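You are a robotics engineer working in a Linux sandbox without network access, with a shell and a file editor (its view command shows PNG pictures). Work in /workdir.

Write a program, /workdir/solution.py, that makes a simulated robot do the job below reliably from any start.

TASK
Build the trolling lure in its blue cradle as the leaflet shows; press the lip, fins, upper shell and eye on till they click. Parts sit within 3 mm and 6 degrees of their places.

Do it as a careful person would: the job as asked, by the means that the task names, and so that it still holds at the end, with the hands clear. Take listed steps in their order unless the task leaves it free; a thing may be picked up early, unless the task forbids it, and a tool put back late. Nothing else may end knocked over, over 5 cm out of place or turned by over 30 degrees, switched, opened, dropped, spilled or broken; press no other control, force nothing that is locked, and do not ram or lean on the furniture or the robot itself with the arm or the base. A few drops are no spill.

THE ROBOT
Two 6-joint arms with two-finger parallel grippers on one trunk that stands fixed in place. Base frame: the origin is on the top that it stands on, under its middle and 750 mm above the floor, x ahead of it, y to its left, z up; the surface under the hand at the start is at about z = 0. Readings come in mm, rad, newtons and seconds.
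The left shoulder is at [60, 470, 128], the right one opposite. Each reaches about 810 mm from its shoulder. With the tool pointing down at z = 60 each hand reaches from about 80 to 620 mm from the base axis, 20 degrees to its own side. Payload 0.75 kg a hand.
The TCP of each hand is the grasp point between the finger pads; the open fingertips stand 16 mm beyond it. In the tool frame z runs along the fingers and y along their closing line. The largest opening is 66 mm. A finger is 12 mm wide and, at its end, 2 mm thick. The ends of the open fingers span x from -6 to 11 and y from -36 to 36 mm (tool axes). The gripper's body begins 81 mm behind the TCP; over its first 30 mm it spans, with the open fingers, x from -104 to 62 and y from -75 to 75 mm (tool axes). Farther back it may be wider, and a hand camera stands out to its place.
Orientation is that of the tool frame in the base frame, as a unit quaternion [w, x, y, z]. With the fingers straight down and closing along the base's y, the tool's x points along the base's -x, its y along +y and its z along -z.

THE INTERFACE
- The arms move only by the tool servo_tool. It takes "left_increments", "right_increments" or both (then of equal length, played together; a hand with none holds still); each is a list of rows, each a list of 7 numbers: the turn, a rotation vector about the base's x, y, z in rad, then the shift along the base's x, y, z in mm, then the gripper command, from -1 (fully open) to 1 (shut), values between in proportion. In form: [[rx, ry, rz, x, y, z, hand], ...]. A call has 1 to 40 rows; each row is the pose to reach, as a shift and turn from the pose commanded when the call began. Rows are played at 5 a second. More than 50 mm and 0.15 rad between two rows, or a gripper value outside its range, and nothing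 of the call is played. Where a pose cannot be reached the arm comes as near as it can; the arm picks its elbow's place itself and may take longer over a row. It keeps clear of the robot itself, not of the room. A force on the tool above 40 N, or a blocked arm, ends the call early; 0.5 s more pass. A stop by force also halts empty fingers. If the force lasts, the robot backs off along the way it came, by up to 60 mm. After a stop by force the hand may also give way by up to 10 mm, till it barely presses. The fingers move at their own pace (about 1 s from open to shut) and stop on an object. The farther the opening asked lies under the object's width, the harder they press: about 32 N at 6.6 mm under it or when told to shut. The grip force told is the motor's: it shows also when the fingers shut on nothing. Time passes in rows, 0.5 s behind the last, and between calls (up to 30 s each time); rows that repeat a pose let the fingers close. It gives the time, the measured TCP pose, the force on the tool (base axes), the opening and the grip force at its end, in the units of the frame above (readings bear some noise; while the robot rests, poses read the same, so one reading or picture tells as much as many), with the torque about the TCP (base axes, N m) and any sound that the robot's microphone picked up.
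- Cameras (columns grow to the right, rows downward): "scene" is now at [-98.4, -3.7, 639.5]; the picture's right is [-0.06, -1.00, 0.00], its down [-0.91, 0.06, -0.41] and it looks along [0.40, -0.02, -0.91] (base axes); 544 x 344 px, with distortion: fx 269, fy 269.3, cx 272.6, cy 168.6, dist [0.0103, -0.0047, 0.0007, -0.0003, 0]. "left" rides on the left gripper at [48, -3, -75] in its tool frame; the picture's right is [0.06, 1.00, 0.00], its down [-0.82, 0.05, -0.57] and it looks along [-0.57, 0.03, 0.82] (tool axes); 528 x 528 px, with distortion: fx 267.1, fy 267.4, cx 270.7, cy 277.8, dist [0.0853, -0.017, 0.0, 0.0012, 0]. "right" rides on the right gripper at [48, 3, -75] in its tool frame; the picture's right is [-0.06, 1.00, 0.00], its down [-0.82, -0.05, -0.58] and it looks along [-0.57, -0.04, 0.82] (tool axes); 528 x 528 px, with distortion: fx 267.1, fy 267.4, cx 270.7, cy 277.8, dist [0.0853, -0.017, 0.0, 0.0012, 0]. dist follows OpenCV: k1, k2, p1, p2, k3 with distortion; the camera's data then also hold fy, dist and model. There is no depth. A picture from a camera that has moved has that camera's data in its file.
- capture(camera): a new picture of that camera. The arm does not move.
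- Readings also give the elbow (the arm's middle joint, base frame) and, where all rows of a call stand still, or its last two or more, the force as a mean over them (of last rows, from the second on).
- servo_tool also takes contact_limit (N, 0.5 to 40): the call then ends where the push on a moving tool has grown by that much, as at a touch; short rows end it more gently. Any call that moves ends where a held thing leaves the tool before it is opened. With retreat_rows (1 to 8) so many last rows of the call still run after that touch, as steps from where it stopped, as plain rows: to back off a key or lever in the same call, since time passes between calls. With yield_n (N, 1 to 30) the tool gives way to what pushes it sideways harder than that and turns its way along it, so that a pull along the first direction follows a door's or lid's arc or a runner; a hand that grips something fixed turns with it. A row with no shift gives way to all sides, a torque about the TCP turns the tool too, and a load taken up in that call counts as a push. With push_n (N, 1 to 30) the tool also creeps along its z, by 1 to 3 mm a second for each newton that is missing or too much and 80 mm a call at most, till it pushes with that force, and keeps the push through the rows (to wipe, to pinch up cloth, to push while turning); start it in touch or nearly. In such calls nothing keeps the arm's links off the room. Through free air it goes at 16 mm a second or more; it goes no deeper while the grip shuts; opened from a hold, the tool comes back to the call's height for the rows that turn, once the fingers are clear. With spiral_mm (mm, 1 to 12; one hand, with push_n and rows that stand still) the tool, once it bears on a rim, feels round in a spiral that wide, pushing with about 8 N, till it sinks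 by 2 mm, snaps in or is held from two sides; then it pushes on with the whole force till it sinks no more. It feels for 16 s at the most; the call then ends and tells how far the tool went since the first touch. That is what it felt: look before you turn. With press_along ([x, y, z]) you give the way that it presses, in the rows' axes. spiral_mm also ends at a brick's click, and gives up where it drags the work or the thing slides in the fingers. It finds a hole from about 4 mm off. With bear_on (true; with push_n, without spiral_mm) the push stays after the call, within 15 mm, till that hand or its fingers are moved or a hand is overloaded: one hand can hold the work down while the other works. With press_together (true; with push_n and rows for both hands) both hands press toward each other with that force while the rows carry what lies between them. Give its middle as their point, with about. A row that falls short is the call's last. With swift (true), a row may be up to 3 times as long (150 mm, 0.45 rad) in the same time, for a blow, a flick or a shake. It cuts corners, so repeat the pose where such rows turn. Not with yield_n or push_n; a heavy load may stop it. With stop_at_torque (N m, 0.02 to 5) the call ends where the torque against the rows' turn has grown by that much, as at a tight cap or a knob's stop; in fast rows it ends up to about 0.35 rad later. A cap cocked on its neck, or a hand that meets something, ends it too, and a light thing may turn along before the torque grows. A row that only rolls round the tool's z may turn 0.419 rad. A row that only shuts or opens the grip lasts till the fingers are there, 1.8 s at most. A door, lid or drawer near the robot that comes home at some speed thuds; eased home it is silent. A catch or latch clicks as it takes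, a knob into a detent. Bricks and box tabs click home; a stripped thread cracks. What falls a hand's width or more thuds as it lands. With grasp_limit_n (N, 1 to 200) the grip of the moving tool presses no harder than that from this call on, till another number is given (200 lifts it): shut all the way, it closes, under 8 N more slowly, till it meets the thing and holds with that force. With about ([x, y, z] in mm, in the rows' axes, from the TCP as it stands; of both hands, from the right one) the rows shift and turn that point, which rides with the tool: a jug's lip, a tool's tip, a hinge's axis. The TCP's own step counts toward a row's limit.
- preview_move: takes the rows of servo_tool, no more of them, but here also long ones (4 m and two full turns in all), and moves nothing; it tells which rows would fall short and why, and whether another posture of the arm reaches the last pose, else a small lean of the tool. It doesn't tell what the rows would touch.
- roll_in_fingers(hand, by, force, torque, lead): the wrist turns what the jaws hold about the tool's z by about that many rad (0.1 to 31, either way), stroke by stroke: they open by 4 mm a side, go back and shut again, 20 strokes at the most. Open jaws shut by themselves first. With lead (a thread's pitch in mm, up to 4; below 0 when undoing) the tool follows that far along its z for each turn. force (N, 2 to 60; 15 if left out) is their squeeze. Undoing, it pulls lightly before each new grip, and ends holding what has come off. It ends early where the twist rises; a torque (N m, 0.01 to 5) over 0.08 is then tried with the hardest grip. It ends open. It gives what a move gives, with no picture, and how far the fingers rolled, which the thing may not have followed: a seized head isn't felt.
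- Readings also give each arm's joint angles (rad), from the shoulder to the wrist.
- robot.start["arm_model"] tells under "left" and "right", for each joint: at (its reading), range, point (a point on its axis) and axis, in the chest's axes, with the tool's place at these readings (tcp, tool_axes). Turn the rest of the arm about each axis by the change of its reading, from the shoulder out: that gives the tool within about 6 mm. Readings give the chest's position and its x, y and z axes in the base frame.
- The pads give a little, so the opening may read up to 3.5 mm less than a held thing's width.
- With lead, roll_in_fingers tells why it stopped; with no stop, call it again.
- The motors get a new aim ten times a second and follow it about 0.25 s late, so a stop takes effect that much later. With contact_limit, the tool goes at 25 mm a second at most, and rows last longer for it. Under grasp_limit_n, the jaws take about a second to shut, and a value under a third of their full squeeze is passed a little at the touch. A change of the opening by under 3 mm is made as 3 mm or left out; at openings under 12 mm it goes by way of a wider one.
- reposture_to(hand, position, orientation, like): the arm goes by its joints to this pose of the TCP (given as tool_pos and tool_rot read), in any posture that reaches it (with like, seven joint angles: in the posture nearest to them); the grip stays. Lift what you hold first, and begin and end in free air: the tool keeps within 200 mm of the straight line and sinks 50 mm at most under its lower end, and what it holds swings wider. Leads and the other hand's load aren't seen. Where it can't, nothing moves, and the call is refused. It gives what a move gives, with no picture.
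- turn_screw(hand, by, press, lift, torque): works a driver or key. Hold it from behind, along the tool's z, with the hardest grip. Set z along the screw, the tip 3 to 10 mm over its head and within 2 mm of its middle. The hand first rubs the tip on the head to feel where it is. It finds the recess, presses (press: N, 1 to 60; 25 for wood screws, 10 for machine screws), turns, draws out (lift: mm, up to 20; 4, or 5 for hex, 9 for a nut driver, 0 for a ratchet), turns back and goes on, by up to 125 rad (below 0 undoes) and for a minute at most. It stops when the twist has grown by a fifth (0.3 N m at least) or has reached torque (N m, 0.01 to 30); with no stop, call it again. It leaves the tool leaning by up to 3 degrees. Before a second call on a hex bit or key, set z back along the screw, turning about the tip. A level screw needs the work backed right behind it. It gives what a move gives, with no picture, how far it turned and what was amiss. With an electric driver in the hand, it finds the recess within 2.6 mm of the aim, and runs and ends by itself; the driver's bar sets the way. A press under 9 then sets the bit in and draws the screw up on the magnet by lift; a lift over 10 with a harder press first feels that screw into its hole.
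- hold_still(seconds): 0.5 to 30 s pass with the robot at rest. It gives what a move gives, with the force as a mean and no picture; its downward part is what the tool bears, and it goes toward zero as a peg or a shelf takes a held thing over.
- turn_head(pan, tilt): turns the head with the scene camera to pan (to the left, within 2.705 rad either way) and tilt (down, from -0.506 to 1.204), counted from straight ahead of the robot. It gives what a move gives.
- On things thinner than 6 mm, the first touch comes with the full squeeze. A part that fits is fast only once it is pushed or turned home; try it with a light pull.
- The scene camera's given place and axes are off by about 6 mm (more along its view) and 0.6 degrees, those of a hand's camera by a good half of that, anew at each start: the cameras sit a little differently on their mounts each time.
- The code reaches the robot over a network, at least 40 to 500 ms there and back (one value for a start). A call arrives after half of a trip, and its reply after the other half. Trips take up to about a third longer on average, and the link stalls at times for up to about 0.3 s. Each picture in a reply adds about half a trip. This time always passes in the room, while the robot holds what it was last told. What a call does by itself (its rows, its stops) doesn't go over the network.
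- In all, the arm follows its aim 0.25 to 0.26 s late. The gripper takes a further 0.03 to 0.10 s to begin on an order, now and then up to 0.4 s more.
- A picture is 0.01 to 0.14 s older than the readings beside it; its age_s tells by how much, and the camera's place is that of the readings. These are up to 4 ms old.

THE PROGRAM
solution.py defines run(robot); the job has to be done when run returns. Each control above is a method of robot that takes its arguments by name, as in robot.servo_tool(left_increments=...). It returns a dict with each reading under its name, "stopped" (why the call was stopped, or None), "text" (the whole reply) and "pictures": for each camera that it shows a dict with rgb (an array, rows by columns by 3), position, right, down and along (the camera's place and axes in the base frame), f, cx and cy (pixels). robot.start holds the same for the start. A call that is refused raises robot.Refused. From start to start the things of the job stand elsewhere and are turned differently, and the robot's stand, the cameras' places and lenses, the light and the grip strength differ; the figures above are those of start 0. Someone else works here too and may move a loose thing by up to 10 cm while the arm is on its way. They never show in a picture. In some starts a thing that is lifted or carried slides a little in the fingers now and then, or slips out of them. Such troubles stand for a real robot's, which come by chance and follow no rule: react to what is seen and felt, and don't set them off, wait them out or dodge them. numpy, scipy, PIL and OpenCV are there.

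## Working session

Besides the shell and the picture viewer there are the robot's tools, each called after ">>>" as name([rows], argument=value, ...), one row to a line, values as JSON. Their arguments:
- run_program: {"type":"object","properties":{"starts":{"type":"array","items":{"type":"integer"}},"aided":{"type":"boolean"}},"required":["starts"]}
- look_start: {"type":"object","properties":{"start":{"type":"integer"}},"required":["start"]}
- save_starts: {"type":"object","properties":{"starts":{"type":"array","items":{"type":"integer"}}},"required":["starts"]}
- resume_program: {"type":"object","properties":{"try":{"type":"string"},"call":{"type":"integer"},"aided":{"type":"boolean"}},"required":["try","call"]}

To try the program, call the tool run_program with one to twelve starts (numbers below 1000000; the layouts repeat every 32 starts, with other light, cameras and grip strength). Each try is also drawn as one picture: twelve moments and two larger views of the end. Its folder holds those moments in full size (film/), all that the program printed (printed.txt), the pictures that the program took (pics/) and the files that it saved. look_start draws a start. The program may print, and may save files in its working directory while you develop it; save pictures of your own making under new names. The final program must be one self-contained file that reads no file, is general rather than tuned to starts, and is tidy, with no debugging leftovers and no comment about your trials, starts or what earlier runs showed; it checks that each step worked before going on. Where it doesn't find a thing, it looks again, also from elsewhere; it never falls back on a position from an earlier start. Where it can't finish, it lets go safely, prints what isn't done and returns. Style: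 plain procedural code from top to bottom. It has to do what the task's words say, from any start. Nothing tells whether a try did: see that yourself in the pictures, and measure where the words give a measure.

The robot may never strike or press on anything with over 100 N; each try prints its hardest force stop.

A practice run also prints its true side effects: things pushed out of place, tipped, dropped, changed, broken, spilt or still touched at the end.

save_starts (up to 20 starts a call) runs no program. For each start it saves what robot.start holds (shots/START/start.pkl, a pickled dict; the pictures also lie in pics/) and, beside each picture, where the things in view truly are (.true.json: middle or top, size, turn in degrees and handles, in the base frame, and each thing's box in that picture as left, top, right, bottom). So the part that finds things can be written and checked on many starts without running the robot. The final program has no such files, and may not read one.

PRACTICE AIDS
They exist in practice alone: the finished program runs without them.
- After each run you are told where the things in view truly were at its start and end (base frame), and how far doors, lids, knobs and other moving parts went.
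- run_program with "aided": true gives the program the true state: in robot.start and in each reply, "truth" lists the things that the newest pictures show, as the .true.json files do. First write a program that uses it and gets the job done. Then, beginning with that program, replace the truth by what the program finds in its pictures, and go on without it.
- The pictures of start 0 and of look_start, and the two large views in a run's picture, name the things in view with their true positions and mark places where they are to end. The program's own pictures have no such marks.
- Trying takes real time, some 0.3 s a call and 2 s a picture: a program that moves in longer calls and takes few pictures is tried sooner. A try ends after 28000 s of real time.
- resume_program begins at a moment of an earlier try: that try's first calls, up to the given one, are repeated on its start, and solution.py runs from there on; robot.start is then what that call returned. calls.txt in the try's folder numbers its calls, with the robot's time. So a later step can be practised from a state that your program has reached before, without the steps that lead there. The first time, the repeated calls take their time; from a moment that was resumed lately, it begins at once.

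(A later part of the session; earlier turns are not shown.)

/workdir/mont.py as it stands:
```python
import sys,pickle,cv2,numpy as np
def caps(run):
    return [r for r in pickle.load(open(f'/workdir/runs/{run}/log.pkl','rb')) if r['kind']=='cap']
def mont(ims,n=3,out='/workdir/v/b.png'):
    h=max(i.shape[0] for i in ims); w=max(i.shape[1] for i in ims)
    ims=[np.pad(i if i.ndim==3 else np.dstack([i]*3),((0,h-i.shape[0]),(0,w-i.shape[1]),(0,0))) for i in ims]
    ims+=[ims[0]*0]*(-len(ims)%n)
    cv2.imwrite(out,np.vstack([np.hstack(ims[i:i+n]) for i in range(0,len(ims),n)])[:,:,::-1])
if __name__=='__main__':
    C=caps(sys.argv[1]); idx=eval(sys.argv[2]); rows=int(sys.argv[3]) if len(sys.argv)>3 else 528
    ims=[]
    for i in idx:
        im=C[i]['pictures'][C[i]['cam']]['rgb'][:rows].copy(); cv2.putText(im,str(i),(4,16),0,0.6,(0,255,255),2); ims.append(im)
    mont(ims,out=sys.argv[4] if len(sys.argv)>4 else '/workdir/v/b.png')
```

>>> run_program(starts=[138,140,142,143,145,149,151,153,155,160,165,173], aided=false)

```text
start 138: the program ran to its end; ended at 1829 s after 1019 calls; force stops 0; side effects: none; picture: runs/045_start138/film.png
truly, at the start (base frame, mm): lower lure shell middle [318.0, 129.0, 24.0], turned -90.0 degrees; lead ballast weight middle [94.0, 231.0, 21.0], turned 30.0 degrees; lead ballast weight middle [138.0, 168.0, 21.0], turned -137.0 degrees; brass ballast weight middle [169.0, 163.0, 20.0], turned 66.0 degrees; brass ballast weight middle [202.0, 207.0, 20.0], turned 147.0 degrees; rattle ball middle [233.0, 329.0, 6.0], turned 76.0 degrees; rattle ball middle [265.0, 164.0, 16.0], turned -72.0 degrees; rattle ball middle [559.0, 186.0, 6.0], turned 81.0 degrees; hook swivel middle [240.0, 88.0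, 23.0], turned -90.0 degrees; hook swivel middle [240.0, 26.0, 23.0], turned -90.0 degrees; hook swivel middle [240.0, -36.0, 23.0], turned -90.0 degrees; diving lip middle [212.0, -227.0, 26.0], turned -165.0 degrees; tail fin middle [82.0, -248.0, 16.0], turned 64.0 degrees; back fin middle [259.0, -312.0, 11.0], turned 58.0 degrees; belly fin middle [106.0, -180.0, 14.0], turned 43.0 degrees; upper lure shell middle [318.0, -140.0, 30.0], turned -90.0 degrees
truly, at the end (base frame, mm): lower lure shell middle [146.0, 1.0, 34.0], turned -90.0 degrees; hook swivel middle [148.0, 103.0, 44.0], turned 90.0 degrees; hook swivel middle [124.0, 65.0, 44.0], turned -180.0 degrees; hook swivel middle [130.0, -51.0, 44.0], turned -180.0 degrees; diving lip middle [121.0, 103.0, 44.0], turned -90.0 degrees; tail fin middle [146.0, -113.0, 44.0], turned -90.0 degrees; back fin middle [174.0, -26.0, 44.0], turned -89.0 degrees; belly fin middle [127.0, -80.0, 44.0], turned -90.0 degrees; upper lure shell middle [146.0, 1.0, 54.0], turned -90.0 degrees; lure eye middle [151.0, 81.0, 62.0], turned 151.0 degrees; steel parts dish middle [479.0, 600.0, 21.0], turned 90.0 degrees; paint box middle [299.0, -690.0, 8.0], turned -175.0 degrees; art brush middle [484.0, -688.0, 126.0], turned 140.0 degrees; leaflet middle [503.0, -50.0, 133.0], turned -90.0 degrees; lure work board middle [218.0, 0.0, 15.0], turned -90.0 degrees; lure cradle middle [146.0, 3.0, 26.0], turned -90.0 degrees
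The lure is built.
calls 1019 pics 253 sim t 1829 real 2315 cpu 154

start 140: the program ran to its end; ended at 1608 s after 999 calls; force stops 0; side effects: none; picture: runs/045_start140/film.png
truly, at the start (base frame, mm): lower lure shell middle [418.0, 79.0, 24.0], turned -90.0 degrees; lead ballast weight middle [322.0, 280.0, 11.0], turned 21.0 degrees; lead ballast weight middle [338.0, 235.0, 21.0], turned -151.0 degrees; brass ballast weight middle [384.0, 211.0, 20.0], turned -16.0 degrees; brass ballast weight middle [294.0, 195.0, 20.0], turned 8.0 degrees; rattle ball middle [234.0, 138.0, 16.0], turned -5.0 degrees; rattle ball middle [368.0, 167.0, 16.0], turned 78.0 degrees; rattle ball middle [370.0, -32.0, 16.0], turned 28.0 degrees; hook swivel middle [340.0, 38.0, 23.0], turned -90.0 degrees; hook swivel middle [340.0, -24.0, 23.0], turned -90.0 degrees; hook swivel middle [340.0, -86.0, 23.0], turned -90.0 degrees; diving lip middle [346.0, -183.0, 31.0], turned -130.0 degrees; tail fin middle [213.0, -307.0, 24.0], turned -90.0 degrees; back fin middle [341.0, -391.0, 4.0], turned 50.0 degrees; belly fin middle [157.0, -145.0, 8.0], turned -95.0 degrees; upper lure shell middle [418.0, -190.0, 30.0], turned -90.0 degrees
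truly, at the end (base frame, mm): lower lure shell middle [246.0, -49.0, 34.0], turned -90.0 degrees; hook swivel middle [247.0, 53.0, 44.0], turned 90.0 degrees; hook swivel middle [229.0, -101.0, 44.0], turned -180.0 degrees; hook swivel middle [223.0, 15.0, 44.0], turned -180.0 degrees; diving lip middle [221.0, 53.0, 44.0], turned -90.0 degrees; tail fin middle [246.0, -163.0, 44.0], turned -90.0 degrees; back fin middle [274.0, -76.0, 44.0], turned -89.0 degrees; belly fin middle [227.0, -130.0, 44.0], turned -93.0 degrees; upper lure shell middle [246.0, -49.0, 54.0], turned -90.0 degrees; lure eye middle [250.0, 31.0, 62.0], turned -70.0 degrees; lure cradle middle [246.0, -47.0, 26.0], turned -90.0 degrees; lure work board middle [318.0, -50.0, 15.0], turned -90.0 degrees; steel parts dish middle [579.0, 550.0, 21.0], turned 90.0 degrees; paint box middle [399.0, -740.0, 8.0], turned -175.0 degrees
The lure is built.
calls 999 pics 222 sim t 1608 real 2150 cpu 123

start 142: the program ran to its end; ended at 2424 s after 1272 calls; force stops 0; side effects: none; picture: runs/045_start142/film.png
truly, at the start (base frame, mm): lower lure shell middle [318.0, 129.0, 24.0], turned -90.0 degrees; lead ballast weight middle [99.0, 239.0, 21.0], turned -161.0 degrees; lead ballast weight middle [191.0, 292.0, 21.0], turned 26.0 degrees; brass ballast weight middle [252.0, 284.0, 20.0], turned 167.0 degrees; brass ballast weight middle [283.0, 304.0, 20.0], turned -131.0 degrees; rattle ball middle [197.0, 180.0, 16.0], turned 134.0 degrees; rattle ball middle [293.0, 187.0, 16.0], turned -167.0 degrees; rattle ball middle [268.0, 131.0, 16.0], turned -41.0 degrees; hook swivel middle [240.0, 88.0, 23.0], turned -90.0 degrees; hook swivel middle [240.0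, 26.0, 23.0], turned -90.0 degrees; hook swivel middle [240.0, -36.0, 23.0], turned -90.0 degrees; diving lip middle [247.0, -142.0, 26.0], turned 141.0 degrees; tail fin middle [161.0, -263.0, 19.0], turned 178.0 degrees; back fin middle [192.0, -358.0, 4.0], turned -16.0 degrees; belly fin middle [63.0, -172.0, 9.0], turned -139.0 degrees; upper lure shell middle [318.0, -140.0, 30.0], turned -90.0 degrees
truly, at the end (base frame, mm): lower lure shell middle [146.0, 2.0, 34.0], turned -90.0 degrees; hook swivel middle [148.0, 104.0, 44.0], turned 90.0 degrees; hook swivel middle [123.0, 66.0, 44.0], turned 179.0 degrees; diving lip middle [121.0, 104.0, 44.0], turned -90.0 degrees; tail fin middle [146.0, -112.0, 44.0], turned -90.0 degrees; back fin middle [174.0, -25.0, 44.0], turned -90.0 degrees; belly fin middle [127.0, -79.0, 44.0], turned -94.0 degrees; upper lure shell middle [146.0, 2.0, 54.0], turned -90.0 degrees; lure eye middle [151.0, 82.0, 62.0], turned 152.0 degrees; steel parts dish middle [479.0, 600.0, 21.0], turned 90.0 degrees; paint box middle [299.0, -690.0, 8.0], turned -175.0 degrees; lure work board middle [218.0, 0.0, 15.0], turned -90.0 degrees; leaflet middle [494.0, -12.0, 133.0], turned -92.0 degrees; lure cradle middle [146.0, 3.0, 26.0], turned -90.0 degrees; tall glass middle [501.0, -701.0, 75.0], turned 90.0 degrees
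The lure is built.
calls 1272 pics 275 sim t 2424 real 2939 cpu 157

start 143: the program ran to its end; ended at 1664 s after 972 calls; force stops 0; side effects: none; picture: runs/045_start143/film.png
truly, at the start (base frame, mm): lower lure shell middle [318.0, 179.0, 24.0], turned -90.0 degrees; lead ballast weight middle [78.0, 272.0, 21.0], turned -22.0 degrees; lead ballast weight middle [81.0, 54.0, 21.0], turned 11.0 degrees; brass ballast weight middle [78.0, 167.0, 20.0], turned 57.0 degrees; brass ballast weight middle [77.0, 86.0, 20.0], turned -50.0 degrees; rattle ball middle [222.0, 467.0, 6.0], turned 147.0 degrees; rattle ball middle [254.0, 237.0, 16.0], turned 13.0 degrees; hook swivel middle [240.0, 138.0, 23.0], turned -90.0 degrees; hook swivel middle [240.0, 76.0, 23.0], turned -90.0 degrees; hook swivel middle [240.0, 14.0, 23.0], turned -90.0 degrees; diving lip middle [246.0, -83.0, 31.0], turned -130.0 degrees; tail fin middle [152.0, -166.0, 21.0], turned 100.0 degrees; back fin middle [216.0, -298.0, 4.0], turned -69.0 degrees; belly fin middle [48.0, -79.0, 4.0], turned 163.0 degrees; upper lure shell middle [318.0, -90.0, 30.0], turned -90.0 degrees; lure eye middle [305.0, -243.0, 17.0], turned -74.0 degrees
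truly, at the end (base frame, mm): lower lure shell middle [146.0, 51.0, 34.0], turned -90.0 degrees; hook swivel middle [147.0, 153.0, 44.0], turned 90.0 degrees; diving lip middle [121.0, 154.0, 44.0], turned -90.0 degrees; tail fin middle [146.0, -63.0, 44.0], turned -90.0 degrees; back fin middle [174.0, 24.0, 44.0], turned -90.0 degrees; belly fin middle [127.0, -30.0, 44.0], turned -91.0 degrees; upper lure shell middle [146.0, 51.0, 54.0], turned -90.0 degrees; lure eye middle [151.0, 131.0, 62.0], turned 90.0 degrees; paint box middle [299.0, -640.0, 8.0], turned -175.0 degrees; lure work board middle [218.0, 50.0, 15.0], turned -90.0 degrees; steel parts dish middle [479.0, 650.0, 21.0], turned 90.0 degrees; lure cradle middle [146.0, 53.0, 26.0], turned -90.0 degrees; leaflet middle [484.0, 56.0, 133.0], turned -92.0 degrees; tall glass middle [501.0, -651.0, 75.0], turned 90.0 degrees
The lure is built.
calls 972 pics 218 sim t 1664 real 2194 cpu 121

start 145: the program ran to its end; ended at 1462 s after 913 calls; force stops 0; side effects: none; picture: runs/045_start145/film.png
truly, at the start (base frame, mm): lower lure shell middle [318.0, 179.0, 24.0], turned -90.0 degrees; lead ballast weight middle [99.0, 236.0, 21.0], turned 78.0 degrees; lead ballast weight middle [145.0, 352.0, 21.0], turned -160.0 degrees; brass ballast weight middle [137.0, 244.0, 20.0], turned 0.0 degrees; brass ballast weight middle [322.0, 308.0, 20.0], turned 27.0 degrees; rattle ball middle [267.0, 125.0, 16.0], turned 56.0 degrees; hook swivel middle [240.0, 138.0, 23.0], turned -90.0 degrees; hook swivel middle [240.0, 76.0, 23.0], turned -90.0 degrees; hook swivel middle [240.0, 14.0, 23.0], turned -90.0 degrees; diving lip middle [246.0, -83.0, 31.0], turned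 -130.0 degrees; tail fin middle [181.0, -144.0, 18.0], turned 174.0 degrees; back fin middle [267.0, -273.0, 8.0], turned 132.0 degrees; belly fin middle [108.0, -142.0, 14.0], turned -50.0 degrees; upper lure shell middle [318.0, -90.0, 30.0], turned -90.0 degrees; lure eye middle [259.0, -181.0, 17.0], turned -3.0 degrees; lure work board middle [218.0, 50.0, 15.0], turned -90.0 degrees
truly, at the end (base frame, mm): lower lure shell middle [146.0, 51.0, 34.0], turned -90.0 degrees; hook swivel middle [148.0, 153.0, 44.0], turned 90.0 degrees; diving lip middle [121.0, 153.0, 44.0], turned -90.0 degrees; tail fin middle [146.0, -63.0, 44.0], turned -90.0 degrees; back fin middle [174.0, 24.0, 44.0], turned -89.0 degrees; belly fin middle [127.0, -31.0, 44.0], turned -89.0 degrees; upper lure shell middle [146.0, 51.0, 54.0], turned -90.0 degrees; lure eye middle [151.0, 131.0, 62.0], turned -92.0 degrees; paint box middle [299.0, -640.0, 8.0], turned -175.0 degrees; art brush middle [484.0, -637.0, 126.0], turned 140.0 degrees; leaflet middle [482.0, 102.0, 133.0], turned -91.0 degrees; art brush middle [479.0, -654.0, 126.0], turned -172.0 degrees; lure work board middle [218.0, 50.0, 15.0], turned -90.0 degrees; lure cradle middle [146.0, 53.0, 26.0], turned -90.0 degrees; steel parts dish middle [479.0, 650.0, 21.0], turned 90.0 degrees; tall glass middle [501.0, -651.0, 75.0], turned 90.0 degrees
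The lure is built.
calls 913 pics 210 sim t 1462 real 2026 cpu 111

start 149: the program ran to its end; ended at 680 s after 330 calls; force stops 0; side effects: none; picture: runs/045_start149/film.png
truly, at the start (base frame, mm): lower lure shell middle [368.0, 129.0, 24.0], turned -90.0 degrees; lead ballast weight middle [102.0, 168.0, 6.0], turned -92.0 degrees; lead ballast weight middle [204.0, 303.0, 21.0], turned 115.0 degrees; brass ballast weight middle [238.0, 176.0, 20.0], turned -123.0 degrees; brass ballast weight middle [153.0, 189.0, 20.0], turned -34.0 degrees; rattle ball middle [313.0, 243.0, 16.0], turned 44.0 degrees; rattle ball middle [293.0, 129.0, 16.0], turned 29.0 degrees; rattle ball middle [260.0, 226.0, 16.0], turned 68.0 degrees; hook swivel middle [290.0, 88.0, 23.0], turned -90.0 degrees; hook swivel middle [290.0, 26.0, 23.0], turned -90.0 degrees; hook swivel middle [290.0, -36.0, 23.0], turned -90.0 degrees; diving lip middle [259.0, -161.0, 26.0], turned 169.0 degrees; tail fin middle [198.0, -268.0, 17.0], turned 60.0 degrees; back fin middle [277.0, -260.0, 14.0], turned 98.0 degrees; belly fin middle [144.0, -182.0, 14.0], turned -87.0 degrees; upper lure shell middle [368.0, -140.0, 30.0], turned -90.0 degrees
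truly, at the end (base frame, mm): lower lure shell middle [196.0, 2.0, 34.0], turned -90.0 degrees; lead ballast weight middle [186.0, 43.0, 44.0], turned 11.0 degrees; lead ballast weight middle [204.0, 303.0, 21.0], turned 115.0 degrees; brass ballast weight middle [238.0, 176.0, 20.0], turned -123.0 degrees; brass ballast weight middle [153.0, 189.0, 20.0], turned -34.0 degrees; rattle ball middle [260.0, 226.0, 16.0], turned 68.0 degrees; hook swivel middle [290.0, 88.0, 23.0], turned -90.0 degrees; hook swivel middle [290.0, 26.0, 23.0], turned -90.0 degrees; hook swivel middle [290.0, -36.0, 23.0], turned -90.0 degrees; diving lip middle [259.0, -161.0, 26.0], turned 169.0 degrees; tail fin middle [198.0, -268.0, 17.0], turned 60.0 degrees; back fin middle [277.0, -260.0, 14.0], turned 98.0 degrees; belly fin middle [144.0, -182.0, 14.0], turned -87.0 degrees; upper lure shell middle [368.0, -140.0, 30.0], turned -90.0 degrees; lure eye middle [336.0, -295.0, 17.0], turned -49.0 degrees; paint box middle [349.0, -690.0, 8.0], turned -175.0 degrees
lead FAILED; Not done: lead, brass, brass, ball, ball, ball, swivel, swivel, swivel, lip, belly fin, back fin, tail fin, upper shell, eye
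calls 330 pics 113 sim t 679 real 1258 cpu 178

start 151: the program ran to its end; ended at 2026 s after 1092 calls; force stops 0; side effects: none; picture: runs/045_start151/film.png
truly, at the start (base frame, mm): lower lure shell middle [318.0, 179.0, 24.0], turned -90.0 degrees; lead ballast weight middle [329.0, 347.0, 21.0], turned -56.0 degrees; lead ballast weight middle [119.0, 349.0, 21.0], turned 55.0 degrees; brass ballast weight middle [93.0, 196.0, 20.0], turned -59.0 degrees; brass ballast weight middle [113.0, 253.0, 20.0], turned 131.0 degrees; rattle ball middle [244.0, 240.0, 16.0], turned 44.0 degrees; rattle ball middle [395.0, 185.0, 6.0], turned 80.0 degrees; hook swivel middle [240.0, 138.0, 23.0], turned -90.0 degrees; hook swivel middle [240.0, 76.0, 23.0], turned -90.0 degrees; hook swivel middle [240.0, 14.0, 23.0], turned -90.0 degrees; diving lip middle [235.0, -160.0, 26.0], turned -50.0 degrees; tail fin middle [74.0, -205.0, 12.0], turned -34.0 degrees; back fin middle [307.0, -255.0, 12.0], turned -23.0 degrees; belly fin middle [72.0, -100.0, 11.0], turned -88.0 degrees; upper lure shell middle [318.0, -90.0, 30.0], turned -90.0 degrees; lure eye middle [242.0, -219.0, 17.0], turned -7.0 degrees
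truly, at the end (base frame, mm): lower lure shell middle [146.0, 51.0, 34.0], turned -90.0 degrees; hook swivel middle [147.0, 153.0, 44.0], turned 90.0 degrees; diving lip middle [121.0, 153.0, 44.0], turned -90.0 degrees; tail fin middle [146.0, -63.0, 44.0], turned -90.0 degrees; back fin middle [174.0, 24.0, 44.0], turned -90.0 degrees; belly fin middle [127.0, -30.0, 44.0], turned -91.0 degrees; upper lure shell middle [146.0, 51.0, 54.0], turned -90.0 degrees; lure eye middle [151.0, 131.0, 62.0], turned 125.0 degrees; paint box middle [299.0, -640.0, 8.0], turned -175.0 degrees; art brush middle [484.0, -637.0, 126.0], turned 140.0 degrees; art brush middle [495.0, -631.0, 126.0], turned 108.0 degrees; art brush middle [479.0, -654.0, 126.0], turned -172.0 degrees; leaflet middle [496.0, 90.0, 133.0], turned -91.0 degrees; lure work board middle [218.0, 50.0, 15.0], turned -90.0 degrees; lure cradle middle [146.0, 52.0, 26.0], turned -90.0 degrees; steel parts dish middle [479.0, 650.0, 21.0], turned 90.0 degrees
The lure is built.
calls 1092 pics 237 sim t 2026 real 2400 cpu 141

start 153: the program ran to its end; ended at 1955 s after 991 calls; force stops 0; side effects: none; picture: runs/045_start153/film.png
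truly, at the start (base frame, mm): lower lure shell middle [418.0, 79.0, 24.0], turned -90.0 degrees; lead ballast weight middle [166.0, 231.0, 11.0], turned -27.0 degrees; lead ballast weight middle [284.0, 155.0, 21.0], turned -77.0 degrees; brass ballast weight middle [419.0, 231.0, 20.0], turned -12.0 degrees; brass ballast weight middle [315.0, 275.0, 10.0], turned 22.0 degrees; rattle ball middle [313.0, -90.0, 16.0], turned 136.0 degrees; rattle ball middle [345.0, 98.0, 16.0], turned -169.0 degrees; hook swivel middle [340.0, 38.0, 23.0], turned -90.0 degrees; hook swivel middle [340.0, -24.0, 23.0], turned -90.0 degrees; hook swivel middle [340.0, -86.0, 23.0], turned -90.0 degrees; diving lip middle [346.0, -183.0, 31.0], turned -130.0 degrees; tail fin middle [179.0, -287.0, 12.0], turned 22.0 degrees; back fin middle [290.0, -254.0, 14.0], turned 79.0 degrees; belly fin middle [148.0, -169.0, 4.0], turned 32.0 degrees; upper lure shell middle [418.0, -190.0, 30.0], turned -90.0 degrees; lure work board middle [318.0, -50.0, 15.0], turned -90.0 degrees
truly, at the end (base frame, mm): lower lure shell middle [246.0, -48.0, 34.0], turned -90.0 degrees; hook swivel middle [248.0, 54.0, 44.0], turned 91.0 degrees; hook swivel middle [224.0, 16.0, 44.0], turned 179.0 degrees; diving lip middle [221.0, 54.0, 44.0], turned -91.0 degrees; tail fin middle [246.0, -162.0, 44.0], turned -91.0 degrees; back fin middle [274.0, -75.0, 44.0], turned -90.0 degrees; belly fin middle [227.0, -129.0, 44.0], turned -91.0 degrees; upper lure shell middle [246.0, -48.0, 54.0], turned -90.0 degrees; lure eye middle [251.0, 32.0, 62.0], turned -172.0 degrees; lure cradle middle [246.0, -47.0, 26.0], turned -90.0 degrees; lure work board middle [318.0, -50.0, 15.0], turned -90.0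 degrees; steel parts dish middle [579.0, 550.0, 21.0], turned 90.0 degrees; paint box middle [399.0, -740.0, 8.0], turned -175.0 degrees; leaflet middle [584.0, -59.0, 133.0], turned -90.0 degrees
The lure is built.
calls 991 pics 232 sim t 1955 real 2363 cpu 142

start 155: the program ran to its end; ended at 2050 s after 1039 calls; force stops 0; side effects: none; picture: runs/045_start155/film.png
truly, at the start (base frame, mm): lower lure shell middle [318.0, 79.0, 24.0], turned -90.0 degrees; lead ballast weight middle [218.0, 199.0, 21.0], turned 129.0 degrees; lead ballast weight middle [122.0, 105.0, 21.0], turned 58.0 degrees; brass ballast weight middle [318.0, 213.0, 20.0], turned -116.0 degrees; brass ballast weight middle [83.0, 211.0, 20.0], turned -27.0 degrees; rattle ball middle [289.0, 236.0, 16.0], turned 175.0 degrees; rattle ball middle [255.0, 97.0, 16.0], turned 94.0 degrees; rattle ball middle [392.0, 32.0, 6.0], turned 93.0 degrees; hook swivel middle [240.0, 38.0, 23.0], turned -90.0 degrees; hook swivel middle [240.0, -24.0, 23.0], turned -90.0 degrees; hook swivel middle [240.0, -86.0, 23.0], turned -90.0 degrees; diving lip middle [244.0, -239.0, 26.0], turned -74.0 degrees; tail fin middle [73.0, -255.0, 12.0], turned 29.0 degrees; back fin middle [204.0, -382.0, 4.0], turned 139.0 degrees; belly fin middle [169.0, -274.0, 14.0], turned 168.0 degrees; upper lure shell middle [318.0, -190.0, 30.0], turned -90.0 degrees
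truly, at the end (base frame, mm): lower lure shell middle [146.0, -49.0, 34.0], turned -90.0 degrees; hook swivel middle [148.0, 53.0, 44.0], turned 89.0 degrees; hook swivel middle [123.0, 15.0, 44.0], turned -180.0 degrees; diving lip middle [121.0, 53.0, 44.0], turned -89.0 degrees; tail fin middle [146.0, -163.0, 44.0], turned -89.0 degrees; back fin middle [174.0, -76.0, 44.0], turned -90.0 degrees; belly fin middle [127.0, -130.0, 44.0], turned -90.0 degrees; upper lure shell middle [146.0, -49.0, 54.0], turned -90.0 degrees; lure eye middle [151.0, 31.0, 62.0], turned -135.0 degrees; steel parts dish middle [479.0, 550.0, 21.0], turned 90.0 degrees; lure work board middle [218.0, -50.0, 15.0], turned -90.0 degrees; lure cradle middle [146.0, -47.0, 26.0], turned -90.0 degrees; leaflet middle [495.0, 44.0, 133.0], turned -90.0 degrees; paint box middle [299.0, -740.0, 8.0], turned -175.0 degrees
The lure is built.
calls 1039 pics 225 sim t 2050 real 2406 cpu 138

start 160: the program ran to its end; ended at 2072 s after 1200 calls; force stops 0; side effects: none; picture: runs/045_start160/film.png
truly, at the start (base frame, mm): lower lure shell middle [318.0, 79.0, 24.0], turned -90.0 degrees; lead ballast weight middle [79.0, 189.0, 21.0], turned -161.0 degrees; lead ballast weight middle [77.0, 232.0, 21.0], turned 12.0 degrees; brass ballast weight middle [266.0, 190.0, 20.0], turned 122.0 degrees; brass ballast weight middle [257.0, 248.0, 20.0], turned -20.0 degrees; rattle ball middle [197.0, 245.0, 16.0], turned 42.0 degrees; rattle ball middle [246.0, 99.0, 16.0], turned -28.0 degrees; rattle ball middle [275.0, -48.0, 16.0], turned -9.0 degrees; hook swivel middle [240.0, 38.0, 23.0], turned -90.0 degrees; hook swivel middle [240.0, -24.0,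 23.0], turned -90.0 degrees; hook swivel middle [240.0, -86.0, 23.0], turned -90.0 degrees; diving lip middle [205.0, -220.0, 26.0], turned 158.0 degrees; tail fin middle [74.0, -274.0, 12.0], turned 28.0 degrees; back fin middle [239.0, -281.0, 22.0], turned -172.0 degrees; belly fin middle [52.0, -129.0, 4.0], turned 143.0 degrees; upper lure shell middle [318.0, -190.0, 30.0], turned -90.0 degrees
truly, at the end (base frame, mm): lower lure shell middle [146.0, -48.0, 34.0], turned -90.0 degrees; hook swivel middle [148.0, 53.0, 44.0], turned 90.0 degrees; hook swivel middle [123.0, 16.0, 44.0], turned 180.0 degrees; hook swivel middle [129.0, -101.0, 44.0], turned 180.0 degrees; diving lip middle [121.0, 54.0, 44.0], turned -90.0 degrees; tail fin middle [146.0, -162.0, 44.0], turned -90.0 degrees; back fin middle [174.0, -75.0, 44.0], turned -90.0 degrees; belly fin middle [127.0, -130.0, 44.0], turned -90.0 degrees; upper lure shell middle [146.0, -48.0, 54.0], turned -90.0 degrees; lure eye middle [151.0, 32.0, 62.0], turned -32.0 degrees; steel parts dish middle [479.0, 550.0, 21.0], turned 90.0 degrees; lure work board middle [218.0, -50.0, 15.0], turned -90.0 degrees; lure cradle middle [146.0, -47.0, 26.0], turned -90.0 degrees; leaflet middle [488.0, -50.0, 133.0], turned -90.0 degrees; paint box middle [299.0, -740.0, 8.0], turned -175.0 degrees
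The lure is built.
calls 1200 pics 258 sim t 2072 real 2384 cpu 169

start 165: the program ran to its end; ended at 522 s after 232 calls; force stops 0; side effects: none; picture: runs/045_start165/film.png
truly, at the start (base frame, mm): lower lure shell middle [318.0, 179.0, 24.0], turned -90.0 degrees; lead ballast weight middle [65.0, 103.0, 11.0], turned -116.0 degrees; lead ballast weight middle [117.0, 211.0, 21.0], turned 63.0 degrees; brass ballast weight middle [96.0, 306.0, 20.0], turned 59.0 degrees; rattle ball middle [270.0, 334.0, 16.0], turned 9.0 degrees; rattle ball middle [370.0, 277.0, 6.0], turned -42.0 degrees; rattle ball middle [245.0, 232.0, 16.0], turned -5.0 degrees; hook swivel middle [240.0, 138.0, 23.0], turned -90.0 degrees; hook swivel middle [240.0, 76.0, 23.0], turned -90.0 degrees; hook swivel middle [240.0, 14.0, 23.0], turned -90.0 degrees; diving lip middle [246.0, -83.0, 31.0], turned -130.0 degrees; tail fin middle [66.0, -146.0, 10.0], turned 52.0 degrees; back fin middle [191.0, -281.0, 7.0], turned -63.0 degrees; belly fin middle [172.0, -174.0, 14.0], turned 115.0 degrees; upper lure shell middle [318.0, -90.0, 30.0], turned -90.0 degrees; lure eye middle [193.0, -96.0, 17.0], turned -141.0 degrees
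truly, at the end (base frame, mm): lower lure shell middle [222.0, 94.0, 25.0], turned -91.0 degrees; lead ballast weight middle [65.0, 103.0, 11.0], turned -116.0 degrees; lead ballast weight middle [117.0, 211.0, 21.0], turned 63.0 degrees; brass ballast weight middle [96.0, 306.0, 20.0], turned 59.0 degrees; rattle ball middle [245.0, 232.0, 16.0], turned -5.0 degrees; diving lip middle [246.0, -83.0, 31.0], turned -130.0 degrees; tail fin middle [66.0, -146.0, 10.0], turned 52.0 degrees; back fin middle [191.0, -281.0, 7.0], turned -63.0 degrees; belly fin middle [172.0, -174.0, 14.0], turned 115.0 degrees; upper lure shell middle [318.0, -90.0, 30.0], turned -90.0 degrees; paint box middle [299.0, -640.0, 8.0], turned -175.0 degrees; art brush middle [484.0, -637.0, 126.0], turned 140.0 degrees; art brush middle [495.0, -631.0, 126.0], turned 108.0 degrees; lure work board middle [218.0, 50.0, 15.0], turned -90.0 degrees; lure cradle middle [146.0, 53.0, 26.0], turned -90.0 degrees; tall glass middle [501.0, -651.0, 75.0], turned 90.0 degrees
lower shell FAILED; Not done: lower shell, lead, lead, brass, brass, ball, ball, ball, swivel, swivel, swivel, lip, belly fin, back fin, tail fin, upper shell, eye, the lure home in its cradle
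calls 232 pics 100 sim t 522 real 1017 cpu 148

start 173: the program ran to its end; ended at 3943 s after 1963 calls; force stops 0; side effects: none; picture: runs/045_start173/film.png
truly, at the start (base frame, mm): lower lure shell middle [368.0, 129.0, 24.0], turned -90.0 degrees; lead ballast weight middle [314.0, 237.0, 21.0], turned -151.0 degrees; lead ballast weight middle [270.0, 250.0, 21.0], turned 74.0 degrees; brass ballast weight middle [272.0, 307.0, 20.0], turned -163.0 degrees; brass ballast weight middle [210.0, 319.0, 10.0], turned 164.0 degrees; rattle ball middle [275.0, 131.0, 16.0], turned -91.0 degrees; hook swivel middle [290.0, 88.0, 23.0], turned -90.0 degrees; hook swivel middle [290.0, 26.0, 23.0], turned -90.0 degrees; hook swivel middle [290.0, -36.0, 23.0], turned -90.0 degrees; diving lip middle [278.0, -87.0, 12.0], turned 9.0 degrees; tail fin middle [163.0, -257.0, 24.0], turned -90.0 degrees; back fin middle [238.0, -261.0, 24.0], turned -90.0 degrees; belly fin middle [175.0, -176.0, 14.0], turned -66.0 degrees; upper lure shell middle [368.0, -140.0, 30.0], turned -90.0 degrees; leaflet middle [538.0, -59.0, 133.0], turned -88.0 degrees; lure work board middle [268.0, 0.0, 15.0], turned -90.0 degrees
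truly, at the end (base frame, mm): lower lure shell middle [196.0, 2.0, 34.0], turned -90.0 degrees; lead ballast weight middle [186.0, 43.0, 44.0], turned 176.0 degrees; lead ballast weight middle [186.0, 19.0, 44.0], turned 39.0 degrees; hook swivel middle [173.0, 66.0, 44.0], turned 180.0 degrees; hook swivel middle [197.0, 104.0, 44.0], turned 90.0 degrees; hook swivel middle [179.0, -49.0, 44.0], turned 180.0 degrees; diving lip middle [171.0, 105.0, 44.0], turned -90.0 degrees; tail fin middle [196.0, -111.0, 44.0], turned -89.0 degrees; back fin middle [224.0, -24.0, 44.0], turned -89.0 degrees; belly fin middle [177.0, -79.0, 44.0], turned -90.0 degrees; upper lure shell middle [368.0, -140.0, 30.0], turned -90.0 degrees; lure eye middle [267.0, -349.0, 7.0], turned -123.0 degrees; paint box middle [349.0, -690.0, 8.0], turned -175.0 degrees; steel parts dish middle [529.0, 600.0, 21.0], turned 90.0 degrees; leaflet middle [538.0, -59.0, 133.0], turned -88.0 degrees; lure work board middle [268.0, 0.0, 15.0], turned -90.0 degrees
ball FAILED; Not done: ball, upper shell, eye
calls 1963 pics 558 sim t 3943 real 4203 cpu 300
```

```bash
cd /workdir; cat lib.py; cat sm.py; ls runs | tail -15; python3 sm.py 045_start149 '.' | tail -60 | cut -c1-220
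```

```text
import glob,pickle,time,sys,os,json
for _f in sorted(glob.glob('/workdir/src/*.py')): exec(compile(open(_f).read(),_f,'exec'))
from mont import mont
np.set_printoptions(precision=2,suppress=True,linewidth=190)
def dots(view,P,s=1,im=None,c=(0,255,255),gamma=1):
    if im is None: im=cv2.resize((255*(view['rgb']/255.)**gamma).astype(np.uint8),None,fx=s,fy=s,interpolation=cv2.INTER_CUBIC)
    for u in project(view,np.asarray(P,float)):
        if (np.abs(u)<900).all(): cv2.circle(im,tuple(((u+.5)*s-.5).round().astype(int)),1 if s>1 else 0,c,-1)
    return im
def load(run):
    LOG,st=pickle.load(open(glob.glob(f'/workdir/runs/{run}*/log.pkl')[0],'rb'))
    for k,v in st.items():
        if k in globals(): globals()[k].clear(); (globals()[k].update if isinstance(v,dict) else globals()[k].extend)(v)
    WORLD.update({k:WORLD[k].astype(np.float32) for k in ('ground','walls') if k in WORLD}); WORLD.setdefault('clicks',0); WORLD.setdefault('doubted',[]); WORLD.setdefault('failed grasps',[]); WORLD.setdefault('set down',[])
    for a in ARMS.values(): a.setdefault('refused',[]); a.setdefault('mount pull',a['mount certainty']@a.get('mount error',np.zeros(6)))
    for d in LOG['views']: d['dir']=glob.glob(f'/workdir/runs/{run}*/')[0]
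    return LOG
def view_of(d):
    rgb=cv2.imdecode(d['jpg'],1) if 'jpg' in d else np.ascontiguousarray(cv2.imread(d['dir']+'views/%d.png'%d['n'])[:,:,::-1]); v=dict(d); v.update(glint=make_view(dict(rgb=rgb,f=1,cx=0,cy=0),None)['glint'],rgb=rgb,free=np.ones(rgb.shape[:2],np.uint8),smooth=cv2.GaussianBlur(rgb.astype(np.uint16)*64,(0,0),0.7))
    mask_fingers(v,d['widths'][d['hand']]); o=OTHER[d['hand']]
    for b in hand_blocks(d['widths'][o]): blot(v['free'],v,carry(d['tools'][o],b),5)
    return v
def label(im,t):
    im=np.ascontiguousarray(im); cv2.putText(im,str(t),(4,16),0,0.55,(0,255,255),2); return im
def down(x, y, z, yaw=0, pitch=0, roll=0):
    return pose((x, y, z), spin(2, np.radians(yaw)) @ spin(1, np.radians(pitch)) @ spin(0, np.radians(roll)) @ DOWN)
def rect(v,T,a0,a1,b0,b1,s,grid=10,gamma=.6):
    """ortho onto plane z=0 of frame T; a=T.x to the right, b=T.y up"""
    a=np.arange(a0,a1,1/s); b=np.arange(b1,b0,-1/s); A,B=np.meshgrid(a,b); P=carry(T,np.stack([A,B,0*A],-1).reshape(-1,3))
    uv=project(v,P).reshape(*A.shape,2).astype(np.float32); im=cv2.remap((255*(v['rgb']/255.)**gamma).astype(np.uint8),uv,None,cv2.INTER_CUBIC)
    if grid: gridon(im,a0,a1,b0,b1,s,grid)
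    return im
def gridon(im,a0,a1,b0,b1,s,grid):
    for x in np.arange(np.ceil(a0/grid)*grid,a1,grid):
        cv2.putText(im,str(int(x)),(int((x-a0)*s)-8,10),0,.38,(0,255,255),1)
        for y in np.arange(np.ceil(b0/grid)*grid,b1,grid): cv2.circle(im,(int(round((x-a0)*s)),int(round((b1-y)*s))),1,(0,255,255),-1)
    for y in np.arange(np.ceil(b0/grid)*grid,b1,grid): cv2.putText(im,str(int(y)),(0,int((b1-y)*s)+4),0,.38,(0,255,255),1)
def crop(v,kind,T,r=None,size=300,gamma=.7,also=()):
    P=np.vstack(SHAPES[kind][0]); uv=project(v,carry(T,P)); c=(uv.max(0)+uv.min(0))/2; r=r or max((uv.max(0)-uv.min(0)).max()*.62,22); s=size/2/r
    im=cv2.warpAffine((255*(v['rgb']/255.)**gamma).astype(np.uint8),np.array([[s,0,size/2-s*c[0]],[0,s,size/2-s*c[1]]]),(size,size),flags=cv2.INTER_CUBIC)
    for k,TT,col in [(kind,T,(0,255,255))]+[(a,b,(255,0,255)) for a,b in also]:
        for u in silhouette(k,v,TT)[1]: cv2.circle(im,tuple(((u-c)*s+size/2).round().astype(int).clip(-999,999)),1,col,-1)
    return im
def ps(T): return '%s r%s'%(T[:3,3].round(1),np.degrees(turn_vector(T[:3,:3])).round(1))
KIND={'lower lure shell':'lower shell','upper lure shell':'upper shell','lead ballast weight':'lead','brass ballast weight':'brass','rattle ball':'ball','hook swivel':'swivel','diving lip':'lip','tail fin':'tail fin','back fin':'back fin','belly fin':'belly fin','lure eye':'eye'}
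def survey(s):
    L=load('01[67]_start%d'%s); off=np.array([t for t in L['truth0'] if t['name']=='upper lure shell'][0]['centre'])-[100,-140,30]
    th=[]
    for d in L['views'][::-1]:
        for t in d['truth']:
            c=np.array(t['centre'])-off
            if t['name'] in KIND and not any(k==KIND[t['name']] and (np.linalg.norm(c-p)<4 or k not in('lead','brass','ball','swivel')) for k,p,_ in th): th.append((KIND[t['name']],c,t))
    return [view_of(d) for d in L['views'] if d['tag']!='fingers'],th

def trace(*a): pass
def at_mark(run,name):
    import gzip
    st,n,off=pickle.load(gzip.open('runs/%s/mark_%s.pkl'%(run,name)))
    for k,v in st.items(): globals()[k].clear(); (globals()[k].update if isinstance(v,dict) else globals()[k].extend)(v)
    WORLD.setdefault('set down',[]); WORLD.update({k:WORLD[k].astype(np.float32) for k in ('ground','walls')}); return n
import sys,glob,re
# sm.py run [kinds regex] [only-odd]: one line per step
pat=sys.argv[2] if len(sys.argv)>2 else '.'
odd=len(sys.argv)>3
for f in sorted(glob.glob('/workdir/runs/%s*/trace.txt'%sys.argv[1])):
    s=open(f).read(); name=f.split('/')[-2].split('start')[1]
    for blk in re.split(r'(?m)^(?=\d+ =====)',s)[1:]:
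        L=[l.split(' ',2) for l in blk.strip().split('\n')]
        if not re.search(pat,L[0][2]): continue
        o=[name,L[0][0],L[0][2]+':']; cnt={}
        for i,l in enumerate(L[1:],1):
            w=l[1]; a=l[2] if len(l)>2 else ''; nx=L[i+1][1] if i+1<len(L) else ''; cnt[w]=cnt.get(w,0)+1
            num=re.findall(r'-?\d+\.?\d*(?:e-?\d+)?|inf',a)
            if w=='plan': o.append(a[0].upper()+('r' if 'True' in a else '')+num[-1][:3])
            elif w=='lifted': o.append('w'+num[0][:-1]+'@'+l[0])
            elif w=='miss': o.append('m') if o[-1][0]!='m' else o.append(o.pop()+'m')
            elif w=='low': o.append('h%.1f'%float(num[2]))
            elif w=='felt': o.append('f%.1f'%float(num[2]))
            elif w=='reply': o.append('<'+a.replace('the force on the tool passed i','F').replace('the held thing left the tool','LEFT').replace(' ','')[:14]+'>')
            elif w=='press' and nx!='press': o.append('p'+num[0])
            elif w=='seat': o.append('s'+num[6][1:]); cnt['lowseat']=cnt.get('lowseat',0)+(float(num[6])<.36)
            elif w=='search': o.append('S') if o[-1][0]!='S' else o.append(o.pop()+'S')
            elif w=='confirm': 
                if float(num[-1])<.33: o.append('c'+num[-1][1:])
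            elif w=='poke': o.append('POKE%.1f'%float(num[2]))
            elif w=='TRUE': o.append('T'+re.sub(r'array|[()\[\] ]|\.0|\.(?=[,\]])','',a.split(') (')[0]))
            elif w not in('low','held','lure','watch','at','MARK','press','rock','shut','rested'): o.append('{'+w+' '+a[:40]+'}')
        if odd and cnt.get('plan')==1 and cnt.get('low')==1 and not cnt.get('lowseat') and not any(k in cnt for k in('felt','poke','search','reseat','LOST','bumped','wide','strayed')) and cnt.get('miss',0)<4: continue
        print(' '.join(o))
042_start141
043_start131
044_start128
045_start138
045_start140
045_start142
045_start143
045_start145
045_start149
045_start151
045_start153
045_start155
045_start160
045_start165
045_start173
149 68 lower shell 0: L0.9 w51.7@88 mm h1.7
149 114 lead 0: L3.4 w11.6@132 mmmmm h1.9 s.64
149 195 lead 1: SSSSSSSSSSSS {park both}
```

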